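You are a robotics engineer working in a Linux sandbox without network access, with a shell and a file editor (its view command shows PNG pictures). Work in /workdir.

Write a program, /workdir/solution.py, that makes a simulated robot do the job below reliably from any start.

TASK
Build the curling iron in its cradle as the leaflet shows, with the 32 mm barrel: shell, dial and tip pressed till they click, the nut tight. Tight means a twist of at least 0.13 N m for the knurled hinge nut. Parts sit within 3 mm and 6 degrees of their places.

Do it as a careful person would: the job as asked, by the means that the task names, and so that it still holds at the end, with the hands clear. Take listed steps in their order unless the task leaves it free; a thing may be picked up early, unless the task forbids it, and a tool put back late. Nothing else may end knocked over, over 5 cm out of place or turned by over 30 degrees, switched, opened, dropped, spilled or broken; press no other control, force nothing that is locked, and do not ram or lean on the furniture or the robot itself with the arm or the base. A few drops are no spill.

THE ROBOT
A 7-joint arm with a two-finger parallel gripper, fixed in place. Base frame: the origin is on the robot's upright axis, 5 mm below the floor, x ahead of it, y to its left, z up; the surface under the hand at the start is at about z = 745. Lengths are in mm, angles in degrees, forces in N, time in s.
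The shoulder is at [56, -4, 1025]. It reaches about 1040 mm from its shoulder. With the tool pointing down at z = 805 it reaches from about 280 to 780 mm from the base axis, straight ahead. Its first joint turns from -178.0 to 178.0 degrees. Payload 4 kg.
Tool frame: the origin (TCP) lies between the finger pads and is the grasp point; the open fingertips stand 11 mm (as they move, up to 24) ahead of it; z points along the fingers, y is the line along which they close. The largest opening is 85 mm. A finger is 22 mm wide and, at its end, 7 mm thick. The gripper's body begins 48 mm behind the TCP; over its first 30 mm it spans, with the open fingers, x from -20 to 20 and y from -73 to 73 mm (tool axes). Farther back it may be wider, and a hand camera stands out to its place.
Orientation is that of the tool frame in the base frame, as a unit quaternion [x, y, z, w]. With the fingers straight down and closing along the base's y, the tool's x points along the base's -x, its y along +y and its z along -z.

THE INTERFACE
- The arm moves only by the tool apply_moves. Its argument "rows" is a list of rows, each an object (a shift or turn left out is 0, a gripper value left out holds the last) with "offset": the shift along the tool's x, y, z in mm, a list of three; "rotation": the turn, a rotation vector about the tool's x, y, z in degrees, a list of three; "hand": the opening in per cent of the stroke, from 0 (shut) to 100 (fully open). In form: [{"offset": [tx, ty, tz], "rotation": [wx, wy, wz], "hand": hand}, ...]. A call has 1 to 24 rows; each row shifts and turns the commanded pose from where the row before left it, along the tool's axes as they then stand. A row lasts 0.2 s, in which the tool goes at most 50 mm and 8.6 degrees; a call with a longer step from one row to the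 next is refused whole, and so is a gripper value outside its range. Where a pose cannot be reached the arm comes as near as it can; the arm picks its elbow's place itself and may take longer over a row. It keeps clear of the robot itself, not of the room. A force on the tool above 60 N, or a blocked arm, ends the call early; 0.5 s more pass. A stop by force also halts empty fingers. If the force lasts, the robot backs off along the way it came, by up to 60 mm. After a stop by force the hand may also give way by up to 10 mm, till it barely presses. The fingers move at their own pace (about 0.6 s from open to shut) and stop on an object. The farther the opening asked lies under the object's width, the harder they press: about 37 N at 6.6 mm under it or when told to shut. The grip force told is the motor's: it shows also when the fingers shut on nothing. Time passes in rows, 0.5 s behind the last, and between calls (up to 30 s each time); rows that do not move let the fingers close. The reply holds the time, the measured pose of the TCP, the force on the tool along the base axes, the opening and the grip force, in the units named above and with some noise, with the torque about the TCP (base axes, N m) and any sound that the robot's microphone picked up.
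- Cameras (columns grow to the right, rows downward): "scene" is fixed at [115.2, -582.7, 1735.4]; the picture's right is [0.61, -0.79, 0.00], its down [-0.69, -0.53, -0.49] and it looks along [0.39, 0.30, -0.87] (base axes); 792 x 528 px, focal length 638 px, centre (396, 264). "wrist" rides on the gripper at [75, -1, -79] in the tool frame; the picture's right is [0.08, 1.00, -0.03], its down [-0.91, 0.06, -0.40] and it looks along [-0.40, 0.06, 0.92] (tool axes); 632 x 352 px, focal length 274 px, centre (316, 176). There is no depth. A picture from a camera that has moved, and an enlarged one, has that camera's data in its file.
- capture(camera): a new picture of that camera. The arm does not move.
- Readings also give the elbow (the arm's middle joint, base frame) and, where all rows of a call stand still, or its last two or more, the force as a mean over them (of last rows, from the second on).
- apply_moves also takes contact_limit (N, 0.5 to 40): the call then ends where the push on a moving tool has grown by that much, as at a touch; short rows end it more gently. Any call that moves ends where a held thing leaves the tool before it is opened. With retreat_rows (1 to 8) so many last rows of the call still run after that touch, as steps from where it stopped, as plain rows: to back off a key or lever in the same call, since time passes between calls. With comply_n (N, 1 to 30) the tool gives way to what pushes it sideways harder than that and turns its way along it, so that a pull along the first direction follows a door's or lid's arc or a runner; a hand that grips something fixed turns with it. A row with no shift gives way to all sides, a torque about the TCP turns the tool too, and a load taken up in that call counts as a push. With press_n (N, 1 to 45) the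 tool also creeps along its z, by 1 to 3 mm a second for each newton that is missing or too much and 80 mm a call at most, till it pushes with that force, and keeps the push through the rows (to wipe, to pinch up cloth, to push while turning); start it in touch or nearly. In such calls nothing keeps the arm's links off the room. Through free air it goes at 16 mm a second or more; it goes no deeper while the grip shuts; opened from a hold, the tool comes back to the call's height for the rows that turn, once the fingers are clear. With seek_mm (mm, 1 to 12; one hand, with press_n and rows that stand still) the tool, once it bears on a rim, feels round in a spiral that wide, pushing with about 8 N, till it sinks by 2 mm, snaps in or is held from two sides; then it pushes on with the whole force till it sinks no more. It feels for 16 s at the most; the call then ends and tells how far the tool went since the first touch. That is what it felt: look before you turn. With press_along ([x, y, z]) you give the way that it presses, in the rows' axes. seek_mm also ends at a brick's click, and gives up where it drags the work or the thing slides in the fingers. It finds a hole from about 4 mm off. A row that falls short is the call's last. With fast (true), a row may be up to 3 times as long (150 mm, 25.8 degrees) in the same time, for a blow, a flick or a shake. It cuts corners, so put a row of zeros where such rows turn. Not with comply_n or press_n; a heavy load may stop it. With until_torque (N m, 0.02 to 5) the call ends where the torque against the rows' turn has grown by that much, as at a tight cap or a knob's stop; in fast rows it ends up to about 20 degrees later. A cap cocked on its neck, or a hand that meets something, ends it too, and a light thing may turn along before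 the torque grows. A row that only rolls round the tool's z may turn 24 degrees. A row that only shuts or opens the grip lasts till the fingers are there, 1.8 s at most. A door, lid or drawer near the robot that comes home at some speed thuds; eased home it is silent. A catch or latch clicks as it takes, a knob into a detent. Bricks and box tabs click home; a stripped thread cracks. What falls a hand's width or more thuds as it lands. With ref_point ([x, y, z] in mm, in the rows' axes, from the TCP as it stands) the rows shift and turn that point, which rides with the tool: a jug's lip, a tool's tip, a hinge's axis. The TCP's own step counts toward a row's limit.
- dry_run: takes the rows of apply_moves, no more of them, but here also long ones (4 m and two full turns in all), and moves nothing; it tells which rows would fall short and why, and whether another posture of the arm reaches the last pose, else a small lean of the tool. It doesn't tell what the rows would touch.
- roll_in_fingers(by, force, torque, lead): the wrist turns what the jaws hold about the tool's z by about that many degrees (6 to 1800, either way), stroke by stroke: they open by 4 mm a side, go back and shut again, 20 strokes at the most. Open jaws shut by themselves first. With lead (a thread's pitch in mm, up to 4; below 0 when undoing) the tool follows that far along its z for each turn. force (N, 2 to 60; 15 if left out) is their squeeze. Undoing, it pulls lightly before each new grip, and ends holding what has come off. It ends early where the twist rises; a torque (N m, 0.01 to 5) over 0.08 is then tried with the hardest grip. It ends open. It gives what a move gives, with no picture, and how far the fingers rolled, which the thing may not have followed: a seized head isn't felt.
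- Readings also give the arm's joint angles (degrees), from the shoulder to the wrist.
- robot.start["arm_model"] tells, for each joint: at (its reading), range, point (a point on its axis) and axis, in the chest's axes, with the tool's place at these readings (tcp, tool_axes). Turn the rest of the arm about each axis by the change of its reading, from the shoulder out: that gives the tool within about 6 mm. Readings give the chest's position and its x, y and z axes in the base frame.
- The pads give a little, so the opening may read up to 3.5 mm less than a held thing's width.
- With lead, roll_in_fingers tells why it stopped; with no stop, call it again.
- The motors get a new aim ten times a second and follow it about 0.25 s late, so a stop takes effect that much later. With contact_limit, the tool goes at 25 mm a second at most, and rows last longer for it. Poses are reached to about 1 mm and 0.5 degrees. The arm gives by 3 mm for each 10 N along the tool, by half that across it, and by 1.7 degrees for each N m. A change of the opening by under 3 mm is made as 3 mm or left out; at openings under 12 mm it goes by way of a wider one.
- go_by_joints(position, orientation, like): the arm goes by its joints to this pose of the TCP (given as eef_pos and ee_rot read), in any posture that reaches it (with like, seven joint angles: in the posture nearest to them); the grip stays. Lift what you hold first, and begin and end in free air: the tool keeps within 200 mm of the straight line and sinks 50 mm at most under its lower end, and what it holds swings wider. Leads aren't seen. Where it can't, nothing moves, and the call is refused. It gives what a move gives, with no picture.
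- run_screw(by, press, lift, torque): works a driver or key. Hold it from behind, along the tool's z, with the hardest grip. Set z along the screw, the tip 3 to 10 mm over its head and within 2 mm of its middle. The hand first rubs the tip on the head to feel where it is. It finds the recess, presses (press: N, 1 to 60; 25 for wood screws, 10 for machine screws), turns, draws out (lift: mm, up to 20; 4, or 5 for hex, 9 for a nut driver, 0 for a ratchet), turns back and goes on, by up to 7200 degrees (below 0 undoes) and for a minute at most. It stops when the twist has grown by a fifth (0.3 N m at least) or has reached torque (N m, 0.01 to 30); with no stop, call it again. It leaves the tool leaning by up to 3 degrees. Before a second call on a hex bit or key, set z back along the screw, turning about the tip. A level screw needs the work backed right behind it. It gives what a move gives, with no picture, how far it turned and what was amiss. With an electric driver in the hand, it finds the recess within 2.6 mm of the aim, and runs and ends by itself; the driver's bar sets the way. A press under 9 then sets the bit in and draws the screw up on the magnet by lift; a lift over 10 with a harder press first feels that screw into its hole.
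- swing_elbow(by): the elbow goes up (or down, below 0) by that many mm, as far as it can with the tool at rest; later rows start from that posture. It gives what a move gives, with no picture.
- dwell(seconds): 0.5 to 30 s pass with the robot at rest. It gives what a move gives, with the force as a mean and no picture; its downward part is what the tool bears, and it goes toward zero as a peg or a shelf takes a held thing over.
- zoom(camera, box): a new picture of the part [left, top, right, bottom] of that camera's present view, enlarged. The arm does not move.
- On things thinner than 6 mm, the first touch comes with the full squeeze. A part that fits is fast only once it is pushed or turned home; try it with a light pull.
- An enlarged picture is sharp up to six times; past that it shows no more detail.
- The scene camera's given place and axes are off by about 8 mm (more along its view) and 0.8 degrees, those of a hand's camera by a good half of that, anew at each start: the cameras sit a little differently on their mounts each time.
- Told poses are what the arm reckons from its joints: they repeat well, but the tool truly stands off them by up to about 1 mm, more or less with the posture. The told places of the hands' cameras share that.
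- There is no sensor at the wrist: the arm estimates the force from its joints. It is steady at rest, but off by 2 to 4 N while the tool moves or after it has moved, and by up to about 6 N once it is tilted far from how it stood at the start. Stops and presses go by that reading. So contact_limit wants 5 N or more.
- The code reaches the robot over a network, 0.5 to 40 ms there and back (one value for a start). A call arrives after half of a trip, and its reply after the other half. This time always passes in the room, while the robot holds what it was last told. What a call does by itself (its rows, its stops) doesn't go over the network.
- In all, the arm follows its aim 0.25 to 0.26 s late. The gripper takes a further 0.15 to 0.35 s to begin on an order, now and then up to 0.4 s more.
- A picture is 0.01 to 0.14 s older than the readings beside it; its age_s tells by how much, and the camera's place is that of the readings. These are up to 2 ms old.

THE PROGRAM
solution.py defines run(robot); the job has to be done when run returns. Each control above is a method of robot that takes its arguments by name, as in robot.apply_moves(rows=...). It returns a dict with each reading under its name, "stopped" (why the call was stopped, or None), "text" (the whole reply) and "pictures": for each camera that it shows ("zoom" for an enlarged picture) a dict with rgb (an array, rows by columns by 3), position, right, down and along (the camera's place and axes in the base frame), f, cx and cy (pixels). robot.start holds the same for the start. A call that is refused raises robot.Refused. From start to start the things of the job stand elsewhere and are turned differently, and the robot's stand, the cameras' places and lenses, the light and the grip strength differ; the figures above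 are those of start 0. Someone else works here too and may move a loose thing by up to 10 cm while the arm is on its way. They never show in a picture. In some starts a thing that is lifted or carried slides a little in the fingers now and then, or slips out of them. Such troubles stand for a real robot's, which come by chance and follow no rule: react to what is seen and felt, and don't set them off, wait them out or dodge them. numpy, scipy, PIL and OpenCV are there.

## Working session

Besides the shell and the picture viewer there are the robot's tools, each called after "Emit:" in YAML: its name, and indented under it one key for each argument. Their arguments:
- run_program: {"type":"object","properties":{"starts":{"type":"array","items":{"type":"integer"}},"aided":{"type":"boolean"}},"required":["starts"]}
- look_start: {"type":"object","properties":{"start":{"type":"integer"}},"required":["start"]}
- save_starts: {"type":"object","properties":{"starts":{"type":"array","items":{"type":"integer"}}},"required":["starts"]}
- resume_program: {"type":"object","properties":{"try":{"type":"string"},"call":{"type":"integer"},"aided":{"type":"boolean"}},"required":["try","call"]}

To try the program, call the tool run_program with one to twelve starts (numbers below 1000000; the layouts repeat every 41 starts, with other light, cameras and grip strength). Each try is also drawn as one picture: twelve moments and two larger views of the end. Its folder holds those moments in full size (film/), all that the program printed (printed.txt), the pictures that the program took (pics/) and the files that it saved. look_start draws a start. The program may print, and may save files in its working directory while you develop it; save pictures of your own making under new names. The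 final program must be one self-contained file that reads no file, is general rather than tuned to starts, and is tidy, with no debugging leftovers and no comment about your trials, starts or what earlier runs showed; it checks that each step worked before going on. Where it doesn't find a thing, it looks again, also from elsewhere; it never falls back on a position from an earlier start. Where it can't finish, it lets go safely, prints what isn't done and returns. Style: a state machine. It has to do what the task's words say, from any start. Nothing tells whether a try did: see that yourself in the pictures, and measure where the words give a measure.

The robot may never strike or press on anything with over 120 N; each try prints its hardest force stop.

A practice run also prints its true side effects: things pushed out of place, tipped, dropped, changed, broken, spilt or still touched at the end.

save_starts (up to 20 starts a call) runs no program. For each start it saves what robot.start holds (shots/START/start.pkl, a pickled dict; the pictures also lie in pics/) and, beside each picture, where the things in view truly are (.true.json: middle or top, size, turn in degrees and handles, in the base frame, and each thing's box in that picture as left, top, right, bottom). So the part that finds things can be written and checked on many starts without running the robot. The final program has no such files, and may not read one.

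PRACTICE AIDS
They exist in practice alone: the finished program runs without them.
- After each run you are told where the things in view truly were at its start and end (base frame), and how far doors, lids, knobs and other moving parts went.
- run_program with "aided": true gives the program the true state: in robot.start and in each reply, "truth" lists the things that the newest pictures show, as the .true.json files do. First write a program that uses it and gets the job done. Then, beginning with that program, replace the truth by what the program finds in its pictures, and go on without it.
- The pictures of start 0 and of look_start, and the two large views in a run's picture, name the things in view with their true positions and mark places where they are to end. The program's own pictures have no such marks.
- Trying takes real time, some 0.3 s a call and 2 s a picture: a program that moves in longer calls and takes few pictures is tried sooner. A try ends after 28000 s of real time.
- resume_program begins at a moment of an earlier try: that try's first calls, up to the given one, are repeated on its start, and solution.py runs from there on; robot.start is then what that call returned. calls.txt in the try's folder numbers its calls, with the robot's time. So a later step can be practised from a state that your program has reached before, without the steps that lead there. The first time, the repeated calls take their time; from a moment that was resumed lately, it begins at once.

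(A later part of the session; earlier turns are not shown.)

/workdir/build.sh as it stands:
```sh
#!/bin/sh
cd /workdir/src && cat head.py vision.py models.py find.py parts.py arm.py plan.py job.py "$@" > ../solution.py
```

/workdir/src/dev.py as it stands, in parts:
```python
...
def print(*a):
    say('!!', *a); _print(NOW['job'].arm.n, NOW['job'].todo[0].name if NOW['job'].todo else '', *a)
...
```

```bash
cd /workdir && cat src/head.py src/parts.py src/dev.py
```

```text
"""Builds a curling iron in its cradle, part by part, in the order of the leaflet.

Lengths are in mm, angles in degrees, forces in N. A pose is a 4 x 4 matrix.
"""
from collections import namedtuple
from dataclasses import dataclass
from functools import cached_property, lru_cache
from itertools import chain, cycle, product

import cv2
import numpy as np
from scipy.optimize import least_squares
from scipy.spatial.transform import Rotation

# ---------------------------------------------------------------- poses

X, Y, Z = np.eye(3)


def rot(vector):
    return cv2.Rodrigues(np.radians(np.array(vector, float)))[0]


def rotvec(R):
    return Rotation.from_matrix(R).as_rotvec(degrees=True)


def pose(position=(0, 0, 0), R=np.eye(3)):
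    T = np.eye(4)
    T[:3, 3], T[:3, :3] = position, R
    return T


def flat(x=0, y=0, z=0, yaw=0):
    return pose((x, y, z), rot(yaw * Z))


def down(position, yaw, pitch=0, roll=0):
    """A tool pose with the fingers down and the camera's side toward the yaw."""
    return pose(position, rot(yaw * Z) @ rot(180 * X) @ rot(pitch * Y) @ rot(roll * X))


def inv(T):
    return pose(-T[:3, :3].T @ T[:3, 3], T[:3, :3].T)


def apply(T, points):
    return np.asarray(points, float) @ T[:3, :3].T + T[:3, 3]


def raised(T, height):
    return flat(z=height) @ T


def moved(T, frame, d):
    """T shifted and turned by the six numbers d along and about the frame's axes."""
    T = frame @ pose(d[:3], rot(d[3:])) @ inv(frame) @ T
    U, _, V = np.linalg.svd(T[:3, :3])
    return pose(T[:3, 3], U @ V)


def change(A, B, frame=None):
    """The six numbers that move A onto B, along and about the frame's axes."""
    frame = A if frame is None else frame
    D = inv(frame) @ B @ inv(A) @ frame
    return np.r_[D[:3, 3], rotvec(D[:3, :3])]


def straight(A, B, step, turn=8):
    """Poses from A to B, no more than a step and a turn apart."""
    d = change(A, B)
    n = max(1, int(np.ceil(norm(d[:3]) / step)), int(np.ceil(norm(d[3:]) / turn)))
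    return [moved(A, A, d * (i + 1) / n) for i in range(n)]


def heading(vector):
    return np.degrees(np.arctan2(vector[1], vector[0]))


def angle(a, b):
    return np.degrees(np.arctan2(norm(np.cross(a, b)), a @ b))


def tilt(T):
    return angle(T[:3, 2], Z)


def tipping(a, b):
    """The rotation vector of the least turn from the direction a to the direction b."""
    axis = np.cross(a, b)
    return axis * angle(a, b) / max(norm(axis), 1e-9)


def norm(v):
    return np.linalg.norm(v, axis=-1)


# ---------------------------------------------------------------- how each part is found, taken and put in

# A grip: where the fingertips go in the part's frame, the width there, and the headings that the camera may have.
Grip = namedtuple('Grip', 'point width yaws')
ALONG, ANY = (0, 180), tuple(sorted(range(0, 360, 15), key=lambda yaw: abs((yaw + 90) % 180 - 90)))


@dataclass(eq=False)
class Thing:
    name: str
    shape: Shape
    colours: list = ()      # (colour, point) that it shows from above
    sure: float = .74       # the share of its edges that a close picture meets at least
    axis: tuple = (0, 0, 0)     # about which it is round
    flips: tuple = (0,)     # turns at which it looks much the same from afar
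    faces: tuple = ()       # (roll, pitch) of the other ways in which it may lie
    margin: float = 0       # room to keep from it beyond the usual

    def spins(self, T):
        """Whether it looks the same from all sides at this pose."""
        return abs(T[2, :3] @ self.axis) > .9

    @property
    def round(self):
        return self.spins(np.eye(4))

    def middle(self, T):
        """The level frame under the middle of the thing at this pose."""
        hull = self.shape.hull
        return flat(*apply(T, (hull.min(0) + hull.max(0)) / 2)[:2], apply(T, hull)[:, 2].min(), heading(T[:, 0]))

    def resting(self, R, up):
        """Its pose on the ground at the origin, tipped from the orientation R till this direction of it points up."""
        T = pose(R=rot(tipping(R @ up, Z)) @ R)
        return pose(-self.middle(T)[:3, 3]) @ T

    @cached_property
    def tumbled(self):
        """Its poses at the origin on its other faces."""
        return [self.resting(R, R[2]) for R in (rot(pitch * Y) @ rot(roll * X) for roll, pitch in self.faces)]

    def variants(self, T):
        """This pose, and the other ways in which the thing may lie at that place."""
        upright = T if tilt(T) < 20 else self.middle(T) @ self.resting(np.eye(3), Z)
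        poses = [T] + [upright @ flat(yaw=yaw) for yaw in self.flips if yaw or upright is not T]
        small = norm(self.shape.hull).max() < 50
        for face in self.tumbled:
            step = 360 if self.spins(face) else 30 if small else 180
            poses += [self.middle(T) @ flat(0, y, 0, yaw) @ face
                      for yaw in range(0, 360, step) for y in ((0,) if small else (-6, 6))]
        return poses


@dataclass(eq=False)
class Part(Thing):
    host: Thing = None      # what it goes onto
    seat: tuple = ()        # its place in the host's frame
    peg: Shape = None       # the piece of the host to aim by, where the rest is hidden
    play: tuple = ()        # how far the host may have shifted and turned since it was measured
    way: tuple = (0, 0, -1)     # the direction in which it goes to its seat
    entry: float = 12       # this far short of the seat it is still clear of everything
    rest: float = 0         # this far short of the seat the fastening takes over
    snug: float = 5         # this far short of the seat it may begin to need a firmer push
    fastening: str = 'release'
    forces: tuple = (12, 20, 30, 40)    # the pushes that are tried till it clicks
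    top: tuple = ()         # where the shut fingers may press it down
    slack: float = 0        # by how much to turn it where it doesn't go in
    sag: tuple = (0, 0)     # how far it may roll and pitch in the fingers
    grips: tuple = ()       # grips with which it can be put in
    handles: tuple = ()     # further grips, only to bring it to a better place
    waist: tuple = ()       # the middle and the thickness at which a long part is taken when it lies on its side
    swings: tuple = ((40, 75), (35, 75), (50, 80), (30, 80), (55, 75), (20, 75))    # (lean, turn) to set it upright


def spots(colour, a, b, n):
    return [(colour, p) for p in np.linspace(a, b, n)]


def cross(colour, radius, z):
    return spots(colour, (-radius, 0, z), (radius, 0, z), 2) + spots(colour, (0, -radius, z), (0, radius, z), 2)


def barrel_looks(radius, collar):
    return barrel_shape(radius), (spots(BRASS, (-135, -8, 1.7 * radius), (-30, 8, 1.7 * radius), 5)
                                  + spots(collar, (-18.5, -7, 2 * radius), (-18.5, 7, 2 * radius), 5))


SHIFT = (1.5, 1.5, 0, 0, 0, 0)
CRADLE = Thing('cradle', cradle_shape(), spots(GREY, (-160, -25, 8), (190, -25, 8), 6))
LEAFLET = Thing('leaflet', leaflet_shape(), margin=10, colours=(
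    spots(BLACK, (120, -68, 50), (180, -68, 50), 4) + spots(BLACK, (-30, -66, 55), (15, -72, 43), 4)))
COLUMN = Thing('robot', Shape().lathe((0, 0, 0), Z, [(0, 75), (400, 75)]), margin=10)
THIN_BARREL, THICK_BARREL = SPARES = [
    Part(f'{size} mm barrel', *barrel_looks(size / 2, collar),
         handles=[Grip((-60, 0, 5), size, ALONG), Grip((3, 0, 14), 21.8, ALONG), Grip((-110, 0, 5), size, ALONG)])
    for size, collar in ((25, BLUE), (38, GREEN))]

LOWER = Part('lower shell', lower_shell_shape(), spots(BLACK, (-95, 0, 8), (80, 0, 8), 8),
             flips=ALONG, faces=((90, 0), (-90, 0), (180, 10)),
             host=CRADLE, seat=(84.5, 0, 16.8), entry=17, rest=1, top=(0, 0, 8.35), slack=.2, sag=(0, .5),
             grips=[Grip((x, 0, 3), 36, ALONG) for x in (-8, -25, 10, -42)],
             handles=[Grip((-102.35, 0, 20), 6, ANY), Grip((35, 0, 3), 36, ALONG)],
             waist=((-8, 0, 8.5), 17), swings=[(0, 45)])
BARREL = Part('32 mm barrel', *barrel_looks(16, RED), faces=[(roll, 0) for roll in (60, -60, 115, -115, 180)],
              host=LOWER, seat=(-102.05, 0, .4), entry=48, top=(-30, 0, 32.5), slack=.9, sag=(0, .5),
              grips=[Grip((3, 0, 14), 21.8, (180,))], handles=[Grip((-60, 0, 5), 32, ALONG)],
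              waist=((-60, 0, 16.5), 32), swings=[(20, 42)])
BOARD = Part('board', board_shape(),
             spots(GREEN, (-42, 0, 2), (42, 0, 2), 2) + spots(BLUE, (-30, -5, 16), (-30, 5, 16), 2)
             + [(BLACK, (2, 0, 18))], faces=((100, 0), (-100, 0)),
             host=LOWER, seat=(-.5, 0, 8.35), entry=13, top=(1.6, 0, 18.8), slack=.4, sag=(0, .5),
             grips=[Grip((1.6, 0, 10.5), 17.4, ALONG)], handles=[Grip((-29.6, 0, 21), 6, ANY)],
             waist=((1.6, 0, 9.4), 18.8), swings=[(0, 45)])
SWIVEL = Part('swivel', swivel_shape(), spots(GREY, (-5, 0, 17), (35, 0, 17), 4),
              flips=(0, 90, 180, 270), faces=((90, 6), (0, -90)),
              host=LOWER, seat=(69.3, 0, 8.35), entry=13, top=(-6, 0, 17.6), slack=.9,
              grips=[Grip((0, 0, 10.2), 23.1, ALONG)],
              handles=[Grip((0, 0, 3), 23.1, (0, 180, 25, -25, 155, 205)), Grip((15.3, 0, 3), 51.3, (90, 270))])
BUTTON = Part('button', button_shape(), spots(RED, (0, 0, 6), (0, 0, 18), 2),
              axis=(0, 0, 1), faces=((101.5, 0), (180, 0)),
              host=BOARD, seat=(30.5, 0, 12.1), play=(.8, .8, 0, 0, 0, .3),
              entry=11, rest=7, fastening='twist', top=(0, 0, 19),
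              grips=[Grip((0, 0, 8), 11.8, ANY)])
UPPER = Part('upper shell', upper_shell_shape(), spots(BLACK, (-75, 9, 16), (75, 9, 16), 8),
             flips=ALONG, faces=((90, 0), (-90, 0), (180, 0)),
             host=LOWER, seat=(0, 0, 17.4), entry=31, snug=7.6, rest=1.6, fastening='press', top=(2, 0, 17), slack=.2,
             grips=[Grip((x, 0, 2.5), 35.6, ALONG) for x in (0, -15, 15, -30)],
             handles=[Grip((0, 0, 2.5), 35.6, (15, -15, 165, 195, 30, -30, 150, 210))],
             waist=((0, 0, 8.5), 17), swings=[(0, 45)])
DIAL = Part('dial', dial_shape(), cross(GREY, 7, 12), axis=(0, 0, 1), faces=((90, 0), (180, 0)),
            host=BOARD, seat=(-29.6, 0, 26.3), peg=dial_shaft(Shape(.7)), play=SHIFT,
            entry=13, rest=3, fastening='press', top=(0, 0, 14),
            grips=[Grip((0, 0, 2.5), 21.5, ANY)])
CLAMP = Part('clamp', clamp_shape(),
             spots(BLACK, (90, -44, 14), (175, -44, 14), 6) + spots(BRASS, (-130, 14, 14), (-30, 14, 14), 3), sure=.7,
             host=LOWER, seat=(-102.35, 0, 13), peg=stud(Shape(.7)), play=SHIFT,
             entry=34, rest=14, fastening='lay', sag=(.5, .5),
             grips=[Grip((62, -44, 2), 5.4, (180,))],
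             handles=[Grip((62, -44, 2), 5.4, (0,)), Grip((100, -44, 2), 17, ALONG)],
             waist=((100, -44, 8.5), 17), swings=[(20, 42)])
NUT = Part('nut', nut_shape(), cross(BRASS, 7, 12), axis=(0, 0, 1), faces=((90, 0), (180, 0)),
           host=LOWER, seat=(-102.35, 0, 38.6), peg=stud(Shape(.7)), play=SHIFT,
           entry=14, rest=7, fastening='screw',
           grips=[Grip((0, 0, 4.5), 21.5, ANY)])
TIP = Part('tip', tip_shape(), cross(BLACK, 8, 20), sure=.72,
           axis=(1, 0, 0), flips=tuple(range(0, 360, 45)), faces=((0, 90), (0, -90)),
           host=BARREL, seat=(-156.2, 0, .75), play=(.8, .5, 0, 0, 0, 2.5), way=(1, 0, 0),
           entry=14, rest=3, fastening='press', forces=(10, 15, 20, 25),
           grips=[Grip((0, 0, 6), 31.5, (0,))],
           handles=[Grip((0, 0, 6), 31.5, (180,)), Grip((0, 0, 6), 25.8, (90, 270))])

STEPS = [LOWER, BARREL, BOARD, SWIVEL, BUTTON, UPPER, DIAL, CLAMP, NUT, TIP]
PLAINEST_FIRST = [BARREL, THICK_BARREL, THIN_BARREL, BOARD, CLAMP, LOWER, UPPER, BUTTON, NUT, TIP, DIAL, SWIVEL]



# ---- development hooks
import pickle, time, sys, os, traceback
np.set_printoptions(precision=2, suppress=True, linewidth=200)
LOG, LINES, NOW = [], [], {'state': ''}
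def say(*a): LINES.append(' '.join(str(x) for x in a))
_print = print
def print(*a):
    say('!!', *a); _print(NOW['job'].arm.n, NOW['job'].todo[0].name if NOW['job'].todo else '', *a)
def xyy(T): return np.r_[T[:3, 3], Rotation.from_matrix(T[:3, :3]).as_euler('ZYX', degrees=True)]
_call, _shot = Arm.call, Arm.shot
def call(self, name, **a):
    self.n = getattr(self, 'n', 0) + 1
    r = _call(self, name, **a)
    if r.get('truth'): self.truth = r['truth']
    if name not in ('capture', 'zoom'):
        base = 'clock eef_pos ee_rot ft_force moment finger_gap gripper_force joint elbow chest mean joints stopped truth'.split()
        extra = [l for l in r['text'].split('\n') if l.strip() and l.split(':')[0].split()[0] not in base]
        job = NOW['job']; fine = NOW.get('state') in FINE
        if name != 'swing_elbow' and (extra or r['stopped'] or (fine and 'contact_limit' in a) or a.get('rows', [{}])[0].get('hand') == 0 and NOW.get('state') == 'take'):
            e = ''
            if fine: e = 'err %s rot %s' % (job.bench.at[CRADLE][:3, :3].T @ (self.pose - job.goal)[:3, 3], change(job.goal, self.pose, job.bench.at[CRADLE])[3:].round(1))
            say('     ', self.n, name[:5], a.get('contact_limit', ''), e, 'F', r.get('mean force', r['ft_force']), 'gap', r['finger_gap'], (r['stopped'] or '').split(': the force on the tool changed')[0], ' | '.join(extra))
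    return r
FINE = ('insert', 'press', 'screw', 'release', 'check', 'lay', 'twist')
def shot(self, box=None):
    s = _shot(self, box)
    self.k = getattr(self, 'k', 0) + 1
    s.meta = dict(k=self.k, n=self.n, kind='wrist' if box is None else 'zoom', T=self.pose, gap=self.gap, fix=self.camera_fix)
    return s
Arm.call, Arm.shot = call, shot
ALL = [CRADLE, LEAFLET, COLUMN, *PLAINEST_FIRST]
BYSHAPE = {id(t.shape): t for t in ALL}
BYSHAPE.update({id(t.peg): Thing('peg ' + t.name, t.peg) for t in STEPS if t.peg})
def record(tag, shots, thing, T, fit):
    LOG.append(dict(tag=tag, shots=[s.meta for s in shots], name=thing.name, T=fit.pose, T0=T, share=fit.share, part=NOW['job'].todo[0].name if NOW['job'].todo else '', state=NOW['state'],
                    hiders=[(BYSHAPE[id(s)].name, K) for s, K in shots[0].hiders[1:] if id(s) in BYSHAPE] if shots else [], truth=getattr(NOW['job'].arm, 'truth', None)))
    job = NOW['job']; F = T
    if tag == 'sight_held': F = pose(T[:3, 3], job.arm.pose[:3, :3])
    say('   #%d' % (len(LOG) - 1), tag, thing.name, len(shots), '%.2f' % fit.share, change(T, fit.pose, F))
_refine, _match, _calibrate = refine, match, calibrate
def refine(shots, shape, T, *a, **k):
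    fit = _refine(shots, shape, T, *a, **k); tag = sys._getframe(1).f_code.co_name
    if tag == '<genexpr>': tag = sys._getframe(2).f_code.co_name
    if tag == 'from_two_sides': tag = sys._getframe(3).f_code.co_name
    if tag == 'sight_built': T = NOW['job'].seat(BYSHAPE[id(shape)])
    if tag == 'sight_held': T = NOW['job'].arm.pose @ NOW['job'].held
    if tag == 'sight_host': T = NOW['job'].bench.at[NOW['job'].part.host]
    if hasattr(Job, tag) and id(shape) in BYSHAPE: record(tag, shots, BYSHAPE[id(shape)], T, fit)
    return fit
def match(shots, thing, T, *a, **k):
    fit = _match(shots, thing, T, *a, **k); tag = sys._getframe(1).f_code.co_name
    if hasattr(Job, tag): record(tag, shots, thing, T[0], fit)
    return fit
def calibrate(*a):
    r = _calibrate(*a); say('   calib', xyy(r[0])[:4], change(np.eye(4), r[1]), '%.2f' % r[2]); return r
def traced(name):
    inner = getattr(Job, name)
    def state(self):
        NOW['state'] = name; t = time.process_time()
        more = ''
        if name == 'take': more = 'polar %s final %s opening %s width %s' % (self.arm.kinematics.polar(self.goal).round(), self.grasp.final, self.grasp.opening, self.grasp.width)
        say(getattr(self.arm, 'n', 0), 't%.0f cpu%.0f' % (self.arm.reply['clock'], t), name.upper(), self.todo[0].name if self.todo else '', more)
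        SNAPS.append(snapshot(self, name))
        return inner(self)
    state.__name__ = name
    setattr(Job, name, state)
SNAPS = []
def snapshot(job, state):
    d = {k: v for k, v in vars(job).items() if k not in ('arm', 'bench', 'todo', 'overview', 'failed', 'grasp', 'find_cradle', 'faults')}
    return pickle.loads(pickle.dumps(dict(n=getattr(job.arm, 'n', 0), state=state, job=d, todo=[p.name for p in job.todo], grasp=job.grasp and tuple(job.grasp), at={t.name: T for t, T in job.bench.at.items()}, table=job.bench.table,
        outline=job.bench.outline, fix=job.arm.camera_fix, aim=job.arm.aim, mount=job.arm.mount, start=NOW['start'])))
_names = list(vars(Job))
for _n in _names[_names.index('find_cradle'):]:
    if not _n.startswith('_') and _n not in ('sits_well', 'let_go'): traced(_n)
def run(robot):
    S = globals().get('RESUME')
    if S:
        now = robot.start; robot.start = dict(S['start']); robot.start['pictures'] = {'wrist': dict(S['start']['pictures']['wrist'], rgb=np.zeros((352, 632, 3), np.uint8))}
    NOW['start'] = dict(robot.start, truth=None, pictures={'wrist': dict(robot.start['pictures']['wrist'], rgb=None)})
    job = NOW['job'] = Job(robot)
    if S:
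        by = {t.name: t for t in ALL}; a = job.arm; a._read(now); a.aim, a.camera_fix, a.n = S['aim'], S['fix'], S['n']
        vars(job).update(S['job']); job.todo = [by[n] for n in S['todo']]; job.grasp = S['grasp'] and Grasp(*S['grasp'])
        job.bench.at = {by[n]: T for n, T in S['at'].items()}; job.bench.table = S['table']; job.bench.outline = S['outline'] if 'outline' in S else cv2.convexHull(np.float32(np.vstack([np.array(S['covered']) + d for d in ((50, 0), (-50, 0), (0, 50), (0, -50))])))
        job.find_cradle = getattr(job, S['state'])
    global PATIENCE; PATIENCE = 4
    try: job.run()
    except Exception: print(traceback.format_exc()[-900:])
    finally:
        _print('cpu %.0f' % time.process_time())
        pickle.dump(LOG, open('log.pkl', 'wb')); pickle.dump(SNAPS, open('snaps.pkl', 'wb')); open('log.txt', 'w').write('\n'.join(LINES) + '\n')
```

```bash
cd /workdir && ls runs/066_start39 && sed -n 235,268p runs/066_start39/calls.txt | cut -c1-400; cat runs/066_start39/printed.txt
```

```text
calls.txt
film
film.png
pics
printed.txt
solution.py
235 321.9 s apply_moves
236 322.6 s apply_moves
237 323.3 s apply_moves
238 324.0 s apply_moves
239 325.7 s apply_moves
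240 326.9 s apply_moves
241 327.9 s apply_moves
242 337.1 s apply_moves
243 342.4 s apply_moves
244 344.2 s apply_moves
245 345.1 s apply_moves
246 347.2 s apply_moves
247 348.7 s apply_moves
248 350.2 s apply_moves
249 351.4 s apply_moves
250 355.9 s apply_moves
251 356.6 s apply_moves
252 357.6 s apply_moves
253 358.3 s apply_moves
254 359.2 s apply_moves
255 359.9 s apply_moves
256 360.9 s apply_moves
257 361.6 s apply_moves
258 362.5 s apply_moves
259 363.3 s apply_moves
260 364.2 s apply_moves
261 364.9 s apply_moves
262 365.9 s apply_moves
263 368.1 s apply_moves
264 368.8 s apply_moves
265 370.1 s swing_elbow
approach: out of reach
approach: out of reach
approach: out of reach
approach: out of reach
approach: out of reach
approach: out of reach
approach: out of reach
Not done: board, swivel, button, upper shell, dial, clamp, nut, tip.
```

```bash
cd /workdir && cat > solution.py <<'EOF'
def run(robot):
    print(robot.start['text'])
    print(robot.start.get('arm_model'))
EOF
```

```text
(no output)
```

Emit:
resume_program:
  try: "066_start39"
  call: 248

```text
start 39: the program ran to its end; ended at 350 s after 0 calls; force stops 0; side effects: none; picture: runs/068_start39/film.png
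truly, at the start (base frame, mm): lower handle shell middle [485.0, -585.0, 761.0], turned 54.0 degrees; medium barrel middle [627.0, -239.0, 753.0], turned 50.0 degrees; control board middle [267.0, -841.0, 755.0], turned 33.0 degrees; cord swivel middle [150.0, -499.0, 746.0], turned -98.0 degrees; power button middle [404.0, -174.0, 746.0], turned 148.0 degrees; iron clamp middle [332.0, -384.0, 750.0], turned 40.0 degrees; upper handle shell middle [61.0, -668.0, 745.0], turned 88.0 degrees; heat dial middle [132.0, -611.0, 744.0], turned 65.0 degrees; knurled hinge nut middle [469.0, -152.0, 744.0], turned -169.0 degrees; cool tip middle [521.0, -155.0, 752.0], turned 147.0 degrees; thin barrel middle [564.0, -186.0, 752.0], turned 48.0 degrees; thick barrel middle [692.0, -277.0, 756.0], turned 41.0 degrees
truly, at the end (base frame, mm): lower handle shell middle [378.0, -562.0, 778.0], turned -132.0 degrees; medium barrel middle [475.0, -455.0, 771.0], turned -132.0 degrees; control board middle [600.0, -264.0, 755.0], turned 53.0 degrees; cord swivel middle [150.0, -499.0, 746.0], turned -98.0 degrees; power button middle [404.0, -174.0, 746.0], turned 148.0 degrees; iron clamp middle [332.0, -384.0, 750.0], turned 40.0 degrees; upper handle shell middle [61.0, -668.0, 745.0], turned 88.0 degrees; heat dial middle [132.0, -611.0, 744.0], turned 65.0 degrees; knurled hinge nut middle [469.0, -152.0, 744.0], turned -169.0 degrees; cool tip middle [521.0, -155.0, 752.0], turned 147.0 degrees; thin barrel middle [564.0, -186.0, 752.0], turned 48.0 degrees; thick barrel middle [692.0, -277.0, 756.0], turned 41.0 degrees; leaflet middle [625.0, -688.0, 869.0], turned -134.0 degrees
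clock: 350.2
eef_pos: [562.7, -242.0, 825.7]
ee_rot: [0.783, -0.519, 0.286, 0.191]
ft_force: [-2.2, -1.9, 0.0]
moment: [0.36, -0.62, 0.29]
finger_gap: 19.9
gripper_force: 0.1
joint angles: [-0.7, 41.9, 10.3, 110.2, -102.1, -27.9, 49.0]
elbow: [342.1, -9.0, 1336.9]
joints allow a turn about the tool's z of: [290.0, -130.0]
chest position: [-0.0, -0.0, 1024.8]
chest axes: [[1.0, 0.0, 0.0], [0.0, 1.0, 0.0], [0.0, 0.0, 1.0]]
{'at': [-1.81, 12.73, 25.2, 84.79, -5.43, 83.79, -152.91], 'range': [[-175.0, 175.0], [-126.0, 126.0], [-175.0, 175.0], [2.0, 145.0], [-175.0, 175.0], [-117.0, 117.0], [-175.0, 175.0]], 'point': [[60.0, 0.0, -128.4], [59.8, -5.4, 0.0], [106.0, -13.2, 205.2], [155.1, -9.0, 409.8], [342.4, -97.6, 386.3], [436.3, -145.3, 374.6], [436.1, -145.0, 207.2]], 'axis': [[0.0, 0.0, 1.0], [0.0316, 0.9995, 0.0], [-0.2203, 0.007, -0.9754], [0.4437, 0.8912, -0.0938], [-0.8851, 0.4522, 0.11], [0.455, 0.8905, 0.0002], [0.0015, -0.001, 1.0]], 'slides': [False, False, False, False, False, False, False], 'tcp': [435.9, -144.8, 65.1], 'tool_axes': [[-1.0, -0.0004, 0.0015], [-0.0004, 1.0, 0.001], [-0.0015, 0.001, -1.0]]}
```

Emit:
resume_program:
  try: "066_start39"
  call: 250

```text
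start 39: the program ran to its end; ended at 356 s after 0 calls; force stops 0; side effects: none; picture: runs/069_start39/film.png
truly, at the start (base frame, mm): lower handle shell middle [485.0, -585.0, 761.0], turned 54.0 degrees; medium barrel middle [627.0, -239.0, 753.0], turned 50.0 degrees; control board middle [267.0, -841.0, 755.0], turned 33.0 degrees; cord swivel middle [150.0, -499.0, 746.0], turned -98.0 degrees; power button middle [404.0, -174.0, 746.0], turned 148.0 degrees; iron clamp middle [332.0, -384.0, 750.0], turned 40.0 degrees; upper handle shell middle [61.0, -668.0, 745.0], turned 88.0 degrees; heat dial middle [132.0, -611.0, 744.0], turned 65.0 degrees; knurled hinge nut middle [469.0, -152.0, 744.0], turned -169.0 degrees; cool tip middle [521.0, -155.0, 752.0], turned 147.0 degrees; thin barrel middle [564.0, -186.0, 752.0], turned 48.0 degrees; thick barrel middle [692.0, -277.0, 756.0], turned 41.0 degrees
truly, at the end (base frame, mm): lower handle shell middle [378.0, -562.0, 778.0], turned -132.0 degrees; medium barrel middle [475.0, -455.0, 771.0], turned -132.0 degrees; control board middle [600.0, -264.0, 755.0], turned 53.0 degrees; cord swivel middle [150.0, -499.0, 746.0], turned -98.0 degrees; power button middle [404.0, -174.0, 746.0], turned 148.0 degrees; iron clamp middle [332.0, -384.0, 750.0], turned 40.0 degrees; upper handle shell middle [61.0, -668.0, 745.0], turned 88.0 degrees; heat dial middle [132.0, -611.0, 744.0], turned 65.0 degrees; knurled hinge nut middle [469.0, -152.0, 744.0], turned -169.0 degrees; cool tip middle [521.0, -155.0, 752.0], turned 147.0 degrees; thin barrel middle [564.0, -186.0, 752.0], turned 48.0 degrees; thick barrel middle [692.0, -277.0, 756.0], turned 41.0 degrees; leaflet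 middle [625.0, -688.0, 869.0], turned -134.0 degrees
clock: 355.9
eef_pos: [587.1, -256.4, 850.9]
ee_rot: [0.981, 0.169, 0.001, 0.094]
ft_force: [-4.3, 0.9, -0.6]
moment: [0.08, -0.77, 0.17]
finger_gap: 30.7
gripper_force: 0.1
joint angles: [-53.4, 74.9, -88.3, 78.2, -94.6, -94.1, 175.3]
elbow: [292.1, -332.0, 1140.9]
out of reach, approached as far as the arm can: row 17 (row 17: joint 7 at its end (1 is at the shoulder); short by 2.0 mm and 5.0 degrees)
joints allow a turn about the tool's z of: [360.0, 0.0]
chest position: [-0.0, -0.0, 1024.8]
chest axes: [[1.0, -0.0001, 0.0], [0.0001, 1.0, 0.0], [0.0, 0.0, 1.0]]
{'at': [-1.81, 12.73, 25.2, 84.79, -5.43, 83.79, -152.91], 'range': [[-175.0, 175.0], [-126.0, 126.0], [-175.0, 175.0], [2.0, 145.0], [-175.0, 175.0], [-117.0, 117.0], [-175.0, 175.0]], 'point': [[60.0, 0.0, -128.4], [59.8, -5.4, 0.0], [106.0, -13.2, 205.2], [155.1, -9.0, 409.8], [342.4, -97.6, 386.3], [436.3, -145.3, 374.6], [436.1, -145.0, 207.2]], 'axis': [[0.0, 0.0, 1.0], [0.0316, 0.9995, 0.0], [-0.2203, 0.007, -0.9754], [0.4437, 0.8912, -0.0938], [-0.8851, 0.4522, 0.11], [0.455, 0.8905, 0.0002], [0.0015, -0.001, 1.0]], 'slides': [False, False, False, False, False, False, False], 'tcp': [435.9, -144.8, 65.1], 'tool_axes': [[-1.0, -0.0004, 0.0015], [-0.0004, 1.0, 0.001], [-0.0015, 0.001, -1.0]]}
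```

```bash
cd /workdir && ./build.sh dev.py && cat src/models.py && cat tmp/q60.py && cat tmp/d.py && cat tmp/ed.py
```

```text
# ---------------------------------------------------------------- the things of the job
# Each stands on its z = 0, with x toward the cord end of the finished iron.

def guide(shape, lo, hi, inner, outer, top, axis=0):
    """A wall on the cradle's plate with a lead-in on its inner side."""
    lead = inner + 1.45 * np.sign(outer - inner)
    shape.prism([(inner, 8), (outer, 8), (outer, top), (lead, top), (inner, top - 3.8)], lo, hi, axis)


def cradle_shape():
    s = Shape(3).box(-170, 199.4, -65.6, 39.4, 0, 8).box(-28.4, 170.2, -18.5, 18.5, 8, 16.8)
    for k in (-1, 1):
        guide(s, 3.6, 25.6, k * 18.35, k * 24.5, 30)
        guide(s, 145.8, 167.6, k * 18.35, k * 24.5, 30)
        guide(s, 114.85, 134.7, k * 9.9 - 44, k * 13.4 - 44, 40.2)
        s.box(-7, -1, k * 12.1, k * 19.9, 16.8, 27.5)
    guide(s, -18.5, 18.5, 170, 176.2, 24.6, axis=1)
    s.box(114.85, 134.7, -53.9, -34.1, 8, 30).box(-125.7, -105.9, -7.75, 7.75, 8, 17)
    return s.box(-192, -170, -24.5, -1.7, 0, 3.6).box(199.4, 221.4, -24.5, -1.7, 0, 3.6)


def stud(shape):
    return shape.lathe((-102.35, 0, 0), Z, [(5.2, 3), (48.2, 3), (49.2, 2)])


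def dial_shaft(shape):
    return shape.lathe((-29.6, 0, 0), Z, [(16.2, 3), (34.6, 3), (35.6, 2)])


def lower_shell_shape():
    s = Shape().box(-81.15, 81.15, -12.4, 12.4, 0, 8.35)
    for k in (-1, 1):
        s.prism([(k * 12.4, 0), (k * 15.4, 0), (k * 18, 3.3), (k * 18, 17), (k * 12.4, 17)], -85.2, 85.2, 0)
        s.box(k * 85.2, k * 81.15, -7.9, 7.9, 0, 9.3)
        for j in (-1, 1):
            s.box(j * 85.2, j * 81.15, k * 7.9, k * 12.4, 0, 17)
    s.box(-58.7, -56.4, -12.4, 12.4, 8.35, 14.8).box(55.3, 57.6, -12.4, 12.4, 8.35, 14.8)
    s.box(-112.6, -85.2, -10.7, 10.7, 0, 5.2)
    return stud(s)


def barrel_shape(radius=16):
    z = radius + .5
    s = Shape().box(-14, 12.9, -10.9, 10.9, z - 11.7, z + 16.8).ring((0, 0, z + 16.8), Z, 3.6)
    angles, corner = np.arange(6) * np.pi / 3, (radius + .3) / np.sin(np.pi / 3)
    s.prism(np.c_[corner * np.cos(angles), z + corner * np.sin(angles)], -23, -14, 0)
    s.lathe((0, 0, z), X, [(-143.3, radius - 1), (-142.3, radius), (-23, radius)])
    s.lathe((0, 0, z), X, [(-154.4, 7.9), (-143.3, 7.9)])
    return s.box(12.9, 21.9, -5.6, 5.6, z - 6, z + 6).box(21.9, 42.2, -11.7, 11.7, z - 8.2, z + 8.2)


def board_shape():
    s = Shape().box(-54.7, 54.7, -11.8, 11.8, 0, 1.6).box(-10, 13.2, -8.7, 8.7, 1.6, 18.8)
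    dial_shaft(s).box(-38.4, -20.8, -7.85, 7.85, 1.6, 16.2)
    s.box(24.7, 36.3, -5.8, 5.8, 1.6, 11.3).lathe((30.5, 0, 0), Z, [(11.3, 1.85), (19.9, 1.85)])
    for k, y in product((-1, 1), (-7, 0, 7)):
        s.mark(k * 45, k * 50.8, y - 1, y + 1, 2.2)
    return s


def swivel_shape():
    s = Shape(1.2).box(-10.3, 10.3, -11.55, 11.55, 0, 17.6)
    return s.lathe((0, 0, 9.2), X, [(10.3, 6.9), (24.4, 6.9), (26.4, 8.5), (41, 8.5)])


def button_shape():
    return Shape(1).lathe((0, 0, 0), Z, [(0, 9), (2.8, 9), (2.8, 5.9), (18, 5.9), (19, 4.9)]).ring((0, 0, 0), Z, 2.1)


def upper_shell_shape():
    side = [(18, 0), (18, 9.6), (15.8, 14.8), (10.6, 17)]
    s = Shape().prism(side + [(-y, z) for y, z in side[::-1]], -85.1, 85.1, 0, edges=False)
    for k in (-1, 1):
        s.lathe((0, k * 10.6, 9.6), X, [(-85.1, 7.4), (85.1, 7.4)], rims=False)
        s.line((k * 85.1, -10.6, 17), (k * 85.1, 10.6, 17)).line((-85.1, k * 18, 0), (85.1, k * 18, 0))
        for j in (-1, 1):
            s.line(*[(k * 85.1, j * y, z) for y, z in side])
    return s.ring((-30, 0, 17), Z, 4).ring((30, 0, 17), Z, 7).mark(61, 67.2, -9.15, 9.15, 17.4)


def dial_shape():
    return Shape(1).lathe((0, 0, 0), Z, [(0, 10.4), (14, 10.4)]).ring((0, 0, 0), Z, 3.2).ring((0, 0, 0), Z, 3.4)


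def pointer_shape():
    return Shape(.3).box(-9.1, -1.7, -.85, .85, 14, 14.5)


def clamp_shape():
    s = Shape().lathe((0, 0, 0), Z, [(20.8, 10), (25, 10)]).ring((0, 0, 25), Z, 3.45)
    s.lathe((0, -44, 8.5), X, [(78.2, 3.9), (85.5, 8.5), (177.4, 8.5), (183.6, 5.8)])
    wire = [(7, -16.5, 22.9), (13.6, -30.2, 22.7), (47, -44, 8.5), (78.2, -44, 8.5)]
    for a, b in zip(wire, wire[1:]):
        s.rod(a, b, 2.7)
    s.prism([(-8, -1.4), (-39, 5.4), (-39, 11.6), (-8, 8)], 20.8, 25)
    s.box(9, 20.5, -3.6, 3.6, 20.8, 25, at=flat(yaw=-66.6))
    arc = np.radians(np.linspace(-10.5, 63.6, 5))
    outer, inner = (np.c_[r * np.cos(arc), 3.5 + r * np.sin(arc)] for r in (18.8, 17.3))
    for i in range(4):
        s.prism([outer[i], outer[i + 1], inner[i + 1], inner[i]], -137.3, -23.8, 0, edges=False)
    for x in (-137.3, -23.8):
        s.line(*[(x, *p) for p in outer])
    for p in (outer[0], outer[-1], inner[0], inner[-1]):
        s.line((-137.3, *p), (-23.8, *p))
    return s


def nut_shape():
    s = Shape(1).lathe((0, 0, 0), Z, [(4.6, 11), (14, 10.65)]).ring((0, 0, 14), Z, 3.1)
    return s.lathe((0, 0, 0), Z, [(0, 7), (4.6, 7)]).ring((0, 0, 0), Z, 3.1)


def tip_shape():
    s = Shape(1).lathe((0, 0, 15.75), X, [(-12.9, 11.6), (-7.4, 15.75), (12.9, 15.75)], rims=False)
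    for x, radius in ((-12.9, 11.6), (12.9, 15.75), (12.9, 8.35)):
        s.ring((x, 0, 15.75), X, radius)
    return s


def leaflet_shape():
    s = Shape(8).prism([(-96.5, 0), (97, 0), (55, 265)], -210, 210, 0, edges=False)
    return s.line((-210, 55, 265), (-210, -96.5, 1), (210, -96.5, 1), (210, 55, 265), (-210, 55, 265))


def fingertips(gap):
    """How far the fingertips stand ahead of the TCP at this opening."""
    return np.interp(gap, (13, 25, 42, 59, 85), (24.3, 23.6, 21.5, 18.3, 11.3))


@lru_cache(None)
def hand_shape(gap):
    """The fingers with their linkage and the gripper's body, in the tool frame."""
    s, tip, g = Shape(), fingertips(gap), gap / 2
    for k in (-1, 1):
        s.box(-11.5, 11.5, k * (g - .6), k * (g + 6.7), tip - 37.5, tip + .3, edges=False)
        s.box(-7.5, 7.5, k * (g + 6), k * (g + 13), tip - 46, tip - 8, edges=False)
        knuckle = [(g, tip - 43), (g + 13, tip - 43), (24, -85), (4, -85)]
        link = [(g + 13, tip - 45), (g + 28, tip - 45), (58 + .35 * g, tip - 78), (58 + .35 * g, -95), (30, -95)]
        for outline, half in ((knuckle, 19.5), (link, 13.5)):
            s.prism([(k * y, z) for y, z in outline], -half, half, 0, edges=False)
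    s.box(40, 104, -22, 22, -125, -90, edges=False).box(40, 95, -48, 48, -185, -135, edges=False)
    return s.box(-20, 20, -38, 38, -80, -48, edges=False).box(-40, 40, -45, 45, -350, -78, edges=False)

exec(open('/workdir/tmp/d.py').read())
j=offline('067_31','approach','swivel');b=j.bench;k=b.kinematics;T=b.at[SWIVEL]
print(xyy(T),xyy(b.at[LEAFLET]),xyy(inv(b.at[LEAFLET])@T),k.column)
print([(t['centre'],t['yaw']) for e in load_log('067_31') for t in e['truth'] or [] if t['name']=='leaflet'][:1])
n=0
for cost,g in grasps_of(SWIVEL):
    G=T@g.tool;hand=hand_shape(g.opening);p=k.polar(G)
    if not 235<p[0]<735 or abs(p[3])>165 or apply(G,hand.hull)[:,2].min()<b.table+1: continue
    room=min(b.room(hand,backed(G,d)) for d in (0,15,35,60,90));fa=[]
    for P in (G,backed(G,90),raised(G,90)):
        q=k.joints(P)
        if q is None: fa.append((None,None));continue
        pts=k.forward(q)[1];f=np.linspace(pts[3],pts[5],8);fa.append((round(k.spare(q)),round(LEAFLET.shape.distance(apply(inv(b.at[LEAFLET]),f)).min())))
    n+=1
    if n%3==1 and n<75: print(round(cost),p.round(),round(room),round(b.room(hand,raised(G,80),SWIVEL)),fa)
print(n)
import sys,os,json,glob; sys.path.insert(0,'/workdir/tmp')
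for f in os.environ.get('SRC','head vision models find parts arm plan job').split():
    if os.path.exists(f'/workdir/src/{f}.py'): exec(open(f'/workdir/src/{f}.py').read())
import pickle,time
from mont import mont
np.set_printoptions(precision=2,suppress=True,linewidth=170)
SH=dict(lower=lower_shell_shape(),barrel=barrel_shape(),board=board_shape(),swivel=swivel_shape(),button=button_shape(),upper=upper_shell_shape(),dial=dial_shape(),clamp=clamp_shape(),nut=nut_shape(),tip=tip_shape(),cradle=cradle_shape())
def wrap(a): return (a+180)%360-180
def xyy(T): return np.r_[T[:3,3],Rotation.from_matrix(T[:3,:3]).as_euler('ZYX',degrees=True)]
def bright(rgb):
    im=np.ascontiguousarray(rgb[...,::-1]); return (np.clip(im/np.percentile(im,99.5),0,1)**0.7*255).astype(np.uint8)
import re
def rundir(n):
    a=str(n).split('_');return glob.glob('/workdir/runs/%03d_'%int(a[0])+('start'+a[1] if len(a)>1 else '*'))[0]
@lru_cache(None)
def picfiles(run):
    d=rundir(run);f=sorted(glob.glob(d+'/pics/*.png'),key=lambda s:int(os.path.basename(s).split('_')[0]))
    f=[x[:-4] for x in f if not os.path.basename(x).startswith('000')]
    calls=[int(l.split()[0]) for l in open(d+'/calls.txt') if l.split()[-1] in('zoom','capture')]
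    if os.path.exists(d+'/snaps.pkl'):
        n0=pickle.load(open(d+'/snaps.pkl','rb'))[0]['n'];calls=[c for c in calls if c>n0];f=f[-len(calls):]
    return f,dict(zip(calls,f))
def picture(run,m):
    f,byc=picfiles(run);b=f[m['k']-1] if 'k' in m else byc[m['n']]
    p=json.load(open(b+'.json'));p['rgb']=cv2.imread(b+'.png')[...,::-1];return p
def load_shot(run,m,fix=None):
    s=Shot(picture(run,m),m['fix'] if fix is None else fix,[(hand_shape(round(m['gap'])),m['T'])]);s.meta=m;return s
def load_log(run): return pickle.load(open(rundir(run)+'/log.pkl','rb'))
def overlay(shot,items,k=1):
    im=cv2.resize(bright(shot.rgb),None,fx=k,fy=k,interpolation=cv2.INTER_CUBIC)
    for shape,T in items:
        e=Edges(shot,shape,T,1,3000)
        if not e.n: continue
        o,w,mm=e.nearest(0,.4)
        for (u,v),oo,ww,good in zip(e.uv,o,w,mm):
            cv2.circle(im,(int(((u+.5)*k-.5)*16),int(((v+.5)*k-.5)*16)),16,(0,255,0) if good else (255,0,255),-1,cv2.LINE_AA,4)
    return im
def label(im,t):
    cv2.putText(im,t,(4,14),0,.5,(0,0,0),3);cv2.putText(im,t,(4,14),0,.5,(0,255,255),1);return im

NAMES={'lower handle shell':('lower',flat(14,0)),'medium barrel':('barrel',flat(yaw=180)@flat(57)),'thin barrel':('thin',flat(yaw=180)@flat(57)),'thick barrel':('thick',flat(yaw=180)@flat(57)),'control board':('board',flat()),'cord swivel':('swivel',flat(-15.5)),'power button':('button',flat()),'iron clamp':('clamp',flat(-23,16.5)),'upper handle shell':('upper',flat()),'heat dial':('dial',flat()),'knurled hinge nut':('nut',flat()),'cool tip':('tip',flat()),'leaflet':('leaflet',flat())}
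SH.update(thin=barrel_shape(12.5),thick=barrel_shape(19),leaflet=leaflet_shape())
def survey(s,fix=np.eye(4)):
    P=pickle.load(open(f'/workdir/data/survey{s}.pkl','rb'));tr={}
    for p in P:
        for t in p['truth'] or []: tr[t['name']]=t
    z=np.median([t['foot_top_z'][0] for n,t in tr.items() if n in NAMES])
    T={NAMES[n][0]:flat(*t['centre'][:2],z,t['yaw'])@NAMES[n][1] for n,t in tr.items() if n in NAMES}
    shots=[Shot(p,fix,[(hand_shape(round(p['gap'])),p['T'])]) for p in P]
    return shots,T,z,tr
TH=dict(lower=LOWER,barrel=BARREL,thin=THIN_BARREL,thick=THICK_BARREL,board=BOARD,swivel=SWIVEL,button=BUTTON,clamp=CLAMP,upper=UPPER,dial=DIAL,nut=NUT,tip=TIP,leaflet=LEAFLET,cradle=CRADLE)
SH.update({t.name:t.shape for t in TH.values()});BY={t.name:t for t in TH.values()};SH.update({'peg '+t.name:t.peg for t in STEPS if t.peg})

def offline(run,state,part,k=0):
    S=[s for s in pickle.load(open(rundir(run)+'/snaps.pkl','rb')) if s['state']==state and part in (s['todo']+['end'])[0]][k]
    class R: pass
    r=R();r.start=dict(S['start']);r.start['pictures']={'wrist':dict(S['start']['pictures']['wrist'],rgb=np.zeros((352,632,3),np.uint8))}
    job=Job(r);by=dict(BY,robot=COLUMN);a=job.arm;a.aim=a.pose=S['aim'];a.camera_fix=S['fix']
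    vars(job).update(S['job']);job.todo=[by[n] for n in S['todo']];job.grasp=S['grasp'] and Grasp(*S['grasp'])
    job.bench.at={by[n]:T for n,T in S['at'].items()};job.bench.table=S['table'];job.bench.outline=S.get("outline")
    if job.grasp: a.reply['finger_gap']=job.grasp.width
    return job

def overview(run):
    """the first survey's shots of a run, with the job as it was after take_stock"""
    L=load_log(run);j=offline(run,'approach','lower');shots=[load_shot(run,m) for m in [e for e in L if e['tag']=='find_cradle'][-1]['shots']]
    j.overview=shots;tr={}
    for e in L[::-1]:
        if e['state'] in('find_cradle','take_stock'):
            for t in e['truth'] or []: tr[t['name']]=t
    j.true={TH[NAMES[n][0]]:flat(*t['centre'][:2],j.bench.table,t['yaw'])@NAMES[n][1] for n,t in tr.items() if n in NAMES}
    return j
def sub(f,*pairs):
    p='/workdir/src/%s.py'%f if '/' not in f else f
    s=open(p).read()
    for a,b in zip(pairs[::2],pairs[1::2]):
        if isinstance(a,tuple):
            i=s.index(a[0]);j=s.index(a[1],i+1) if a[1] else len(s);s=s[:i]+b+s[j:]
        else:
            assert s.count(a)==1,(s.count(a),a);s=s.replace(a,b)
    open(p,'w').write(s)
```

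Emit:
look_start:
  start: 31

```text
clock: 0.0
eef_pos: [252.6, -384.1, 997.1]
ee_rot: [0.001, 1.0, 0.0, 0.0]
ft_force: [0.0, 0.0, 0.0]
moment: [0.0, 0.0, 0.0]
finger_gap: 85.2
gripper_force: 0.0
joint angles: [-61.7, 19.0, 2.6, 92.6, -1.0, 68.4, -115.6]
elbow: [119.9, -122.8, 1422.9]
chest position: [-0.2, 0.1, 1024.9]
chest axes: [[1.0, 0.0, 0.0], [0.0, 1.0, 0.0], [0.0, 0.0, 1.0]]
pictures: runs/070_start31/pics/000_scene.png, runs/070_start31/pics/000_wrist.png
```

View /workdir/runs/070_start31/pics/000_scene.png

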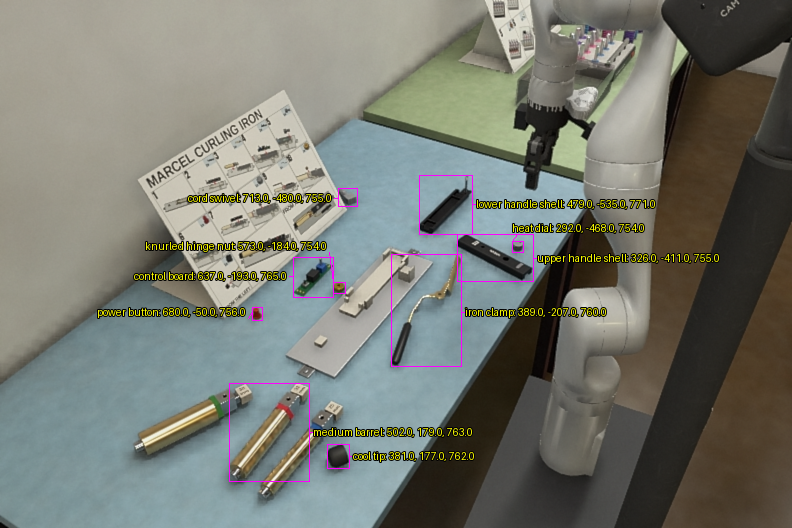

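```bash
cd /workdir && python3 tmp/q60.py; cat tmp/v.py; ls runs/067_start31/film
```

```text
[ 697.73 -473.73  746.34  -30.74   -0.      0.  ] [ 804.89 -236.37  746.41  -95.72    0.      0.  ] [246.86 -82.96  -0.06  64.99   0.    -0.  ] [59.8  0.1  0. ]
[([805.0, -235.0, 879.0], -96.0)]
80 [685. -38. 783.   7.   2. -20.] -8 10 [(7, 238), (9, 304), (5, 282)]
90 [634. -38. 783.   7.   4. -30.] -6 10 [(13, 266), (17, 340), (12, 311)]
96 [634. -38. 783.   7.   4. -30.] -5 12 [(13, 266), (17, 340), (12, 311)]
100 [588. -39. 782.   8.   6. -40.] -6 10 [(17, 287), (22, 367), (17, 332)]
102 [690. -40. 778.  11.   9. -19.] -6 9 [(6, 246), (9, 316), (4, 291)]
104 [588. -39. 775.   8.   6. -40.] -8 8 [(17, 283), (22, 363), (17, 328)]
108 [640. -41. 785.  12.  12. -28.] -5 11 [(12, 278), (16, 356), (11, 323)]
109 [702. -41. 775.  36.  12. -16.] -15 10 [(4, 243), (6, 312), (2, 288)]
110 [588. -39. 775.   8.   6. -40.] -5 10 [(17, 283), (22, 363), (17, 328)]
114 [632. -35. 784.   3.  -4. -30.] -6 13 [(13, 254), (17, 324), (12, 298)]
115 [702. -41. 775.  36.  12. -16.] -16 10 [(4, 243), (6, 312), (2, 288)]
117 [729. -37. 779.  30.  -0. -12.] -18 12 [(-4, 203), (-1, 260), (None, None)]
118 [595. -42. 784.  13.  14. -38.] -5 12 [(17, 299), (21, 382), (16, 343)]
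119 [661. -44. 775.  38.  18. -24.] -13 13 [(10, 276), (13, 354), (9, 321)]
122 [586. -35. 777.   2.  -3. -40.] -9 9 [(18, 270), (22, 346), (17, 315)]
124 [731. -38. 778. -18.   3. -11.] -16 4 [(-4, 208), (-2, 267), (None, None)]
125 [661. -44. 775.  38.  18. -24.] -14 11 [(10, 276), (13, 354), (9, 321)]
127 [723. -43. 779.  39.  17. -12.] -12 14 [(-1, 244), (1, 312), (-6, 288)]
128 [731. -38. 779. 162.   3. -11.] -16 2 [(-4, 208), (-2, 267), (None, None)]
128 [586. -35. 776.   2.  -3. -40.] -7 11 [(18, 270), (22, 346), (17, 315)]
129 [625. -46. 775.  41.  26. -30.] -12 18 [(14, 300), (18, 385), (14, 345)]
130 [ 702.  -41.  775. -144.   12.  -16.] -15 10 [(4, 243), (4, 312), (2, 288)]
133 [684. -39. 779.  32.   6. -20.] -16 9 [(7, 243), (10, 312), (5, 288)]
134 [680. -36. 779. -18.  -1. -21.] -14 3 [(8, 232), (10, 297), (6, 276)]
134 [556. -43. 782.  15.  17. -47.] -4 14 [(20, 310), (25, 396), (20, 355)]
116
# v.py run pattern... [run pattern...]: overlays of logged fits
exec(open('/workdir/tmp/d.py').read())
ims=[]
for a in sys.argv[1:]:
    if re.fullmatch(r'\d\d\d_\d+',a): run=a;L=load_log(run);continue
    if re.fullmatch(r'[\d,]+',a): a='^('+a.replace(',','|')+'):'
    for i,e in enumerate(L):
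        key='%d:%s:%s'%(i,e['name'],e['tag'])
        if re.search(a,key):
            for m in e['shots']:
                s=load_shot(run,m);s.hiders+=[(BY[n].shape,K) for n,K in e['hiders']]
                ims.append(label(overlay(s,[(SH[e['name']],e['T'])]),run+' '+key+' %.2f'%e['share']))
print(len(ims));mont(ims[:12],'/workdir/tmp/a.png',3 if len(ims)>4 else 2,gain=False,w=int(os.environ.get('W',0)) or None)
00_0s.png
01_37s.png
02_73s.png
03_110s.png
04_162s.png
05_235s.png
06_360s.png
07_500s.png
08_653s.png
09_763s.png
10_893s.png
11_1006s.png
```

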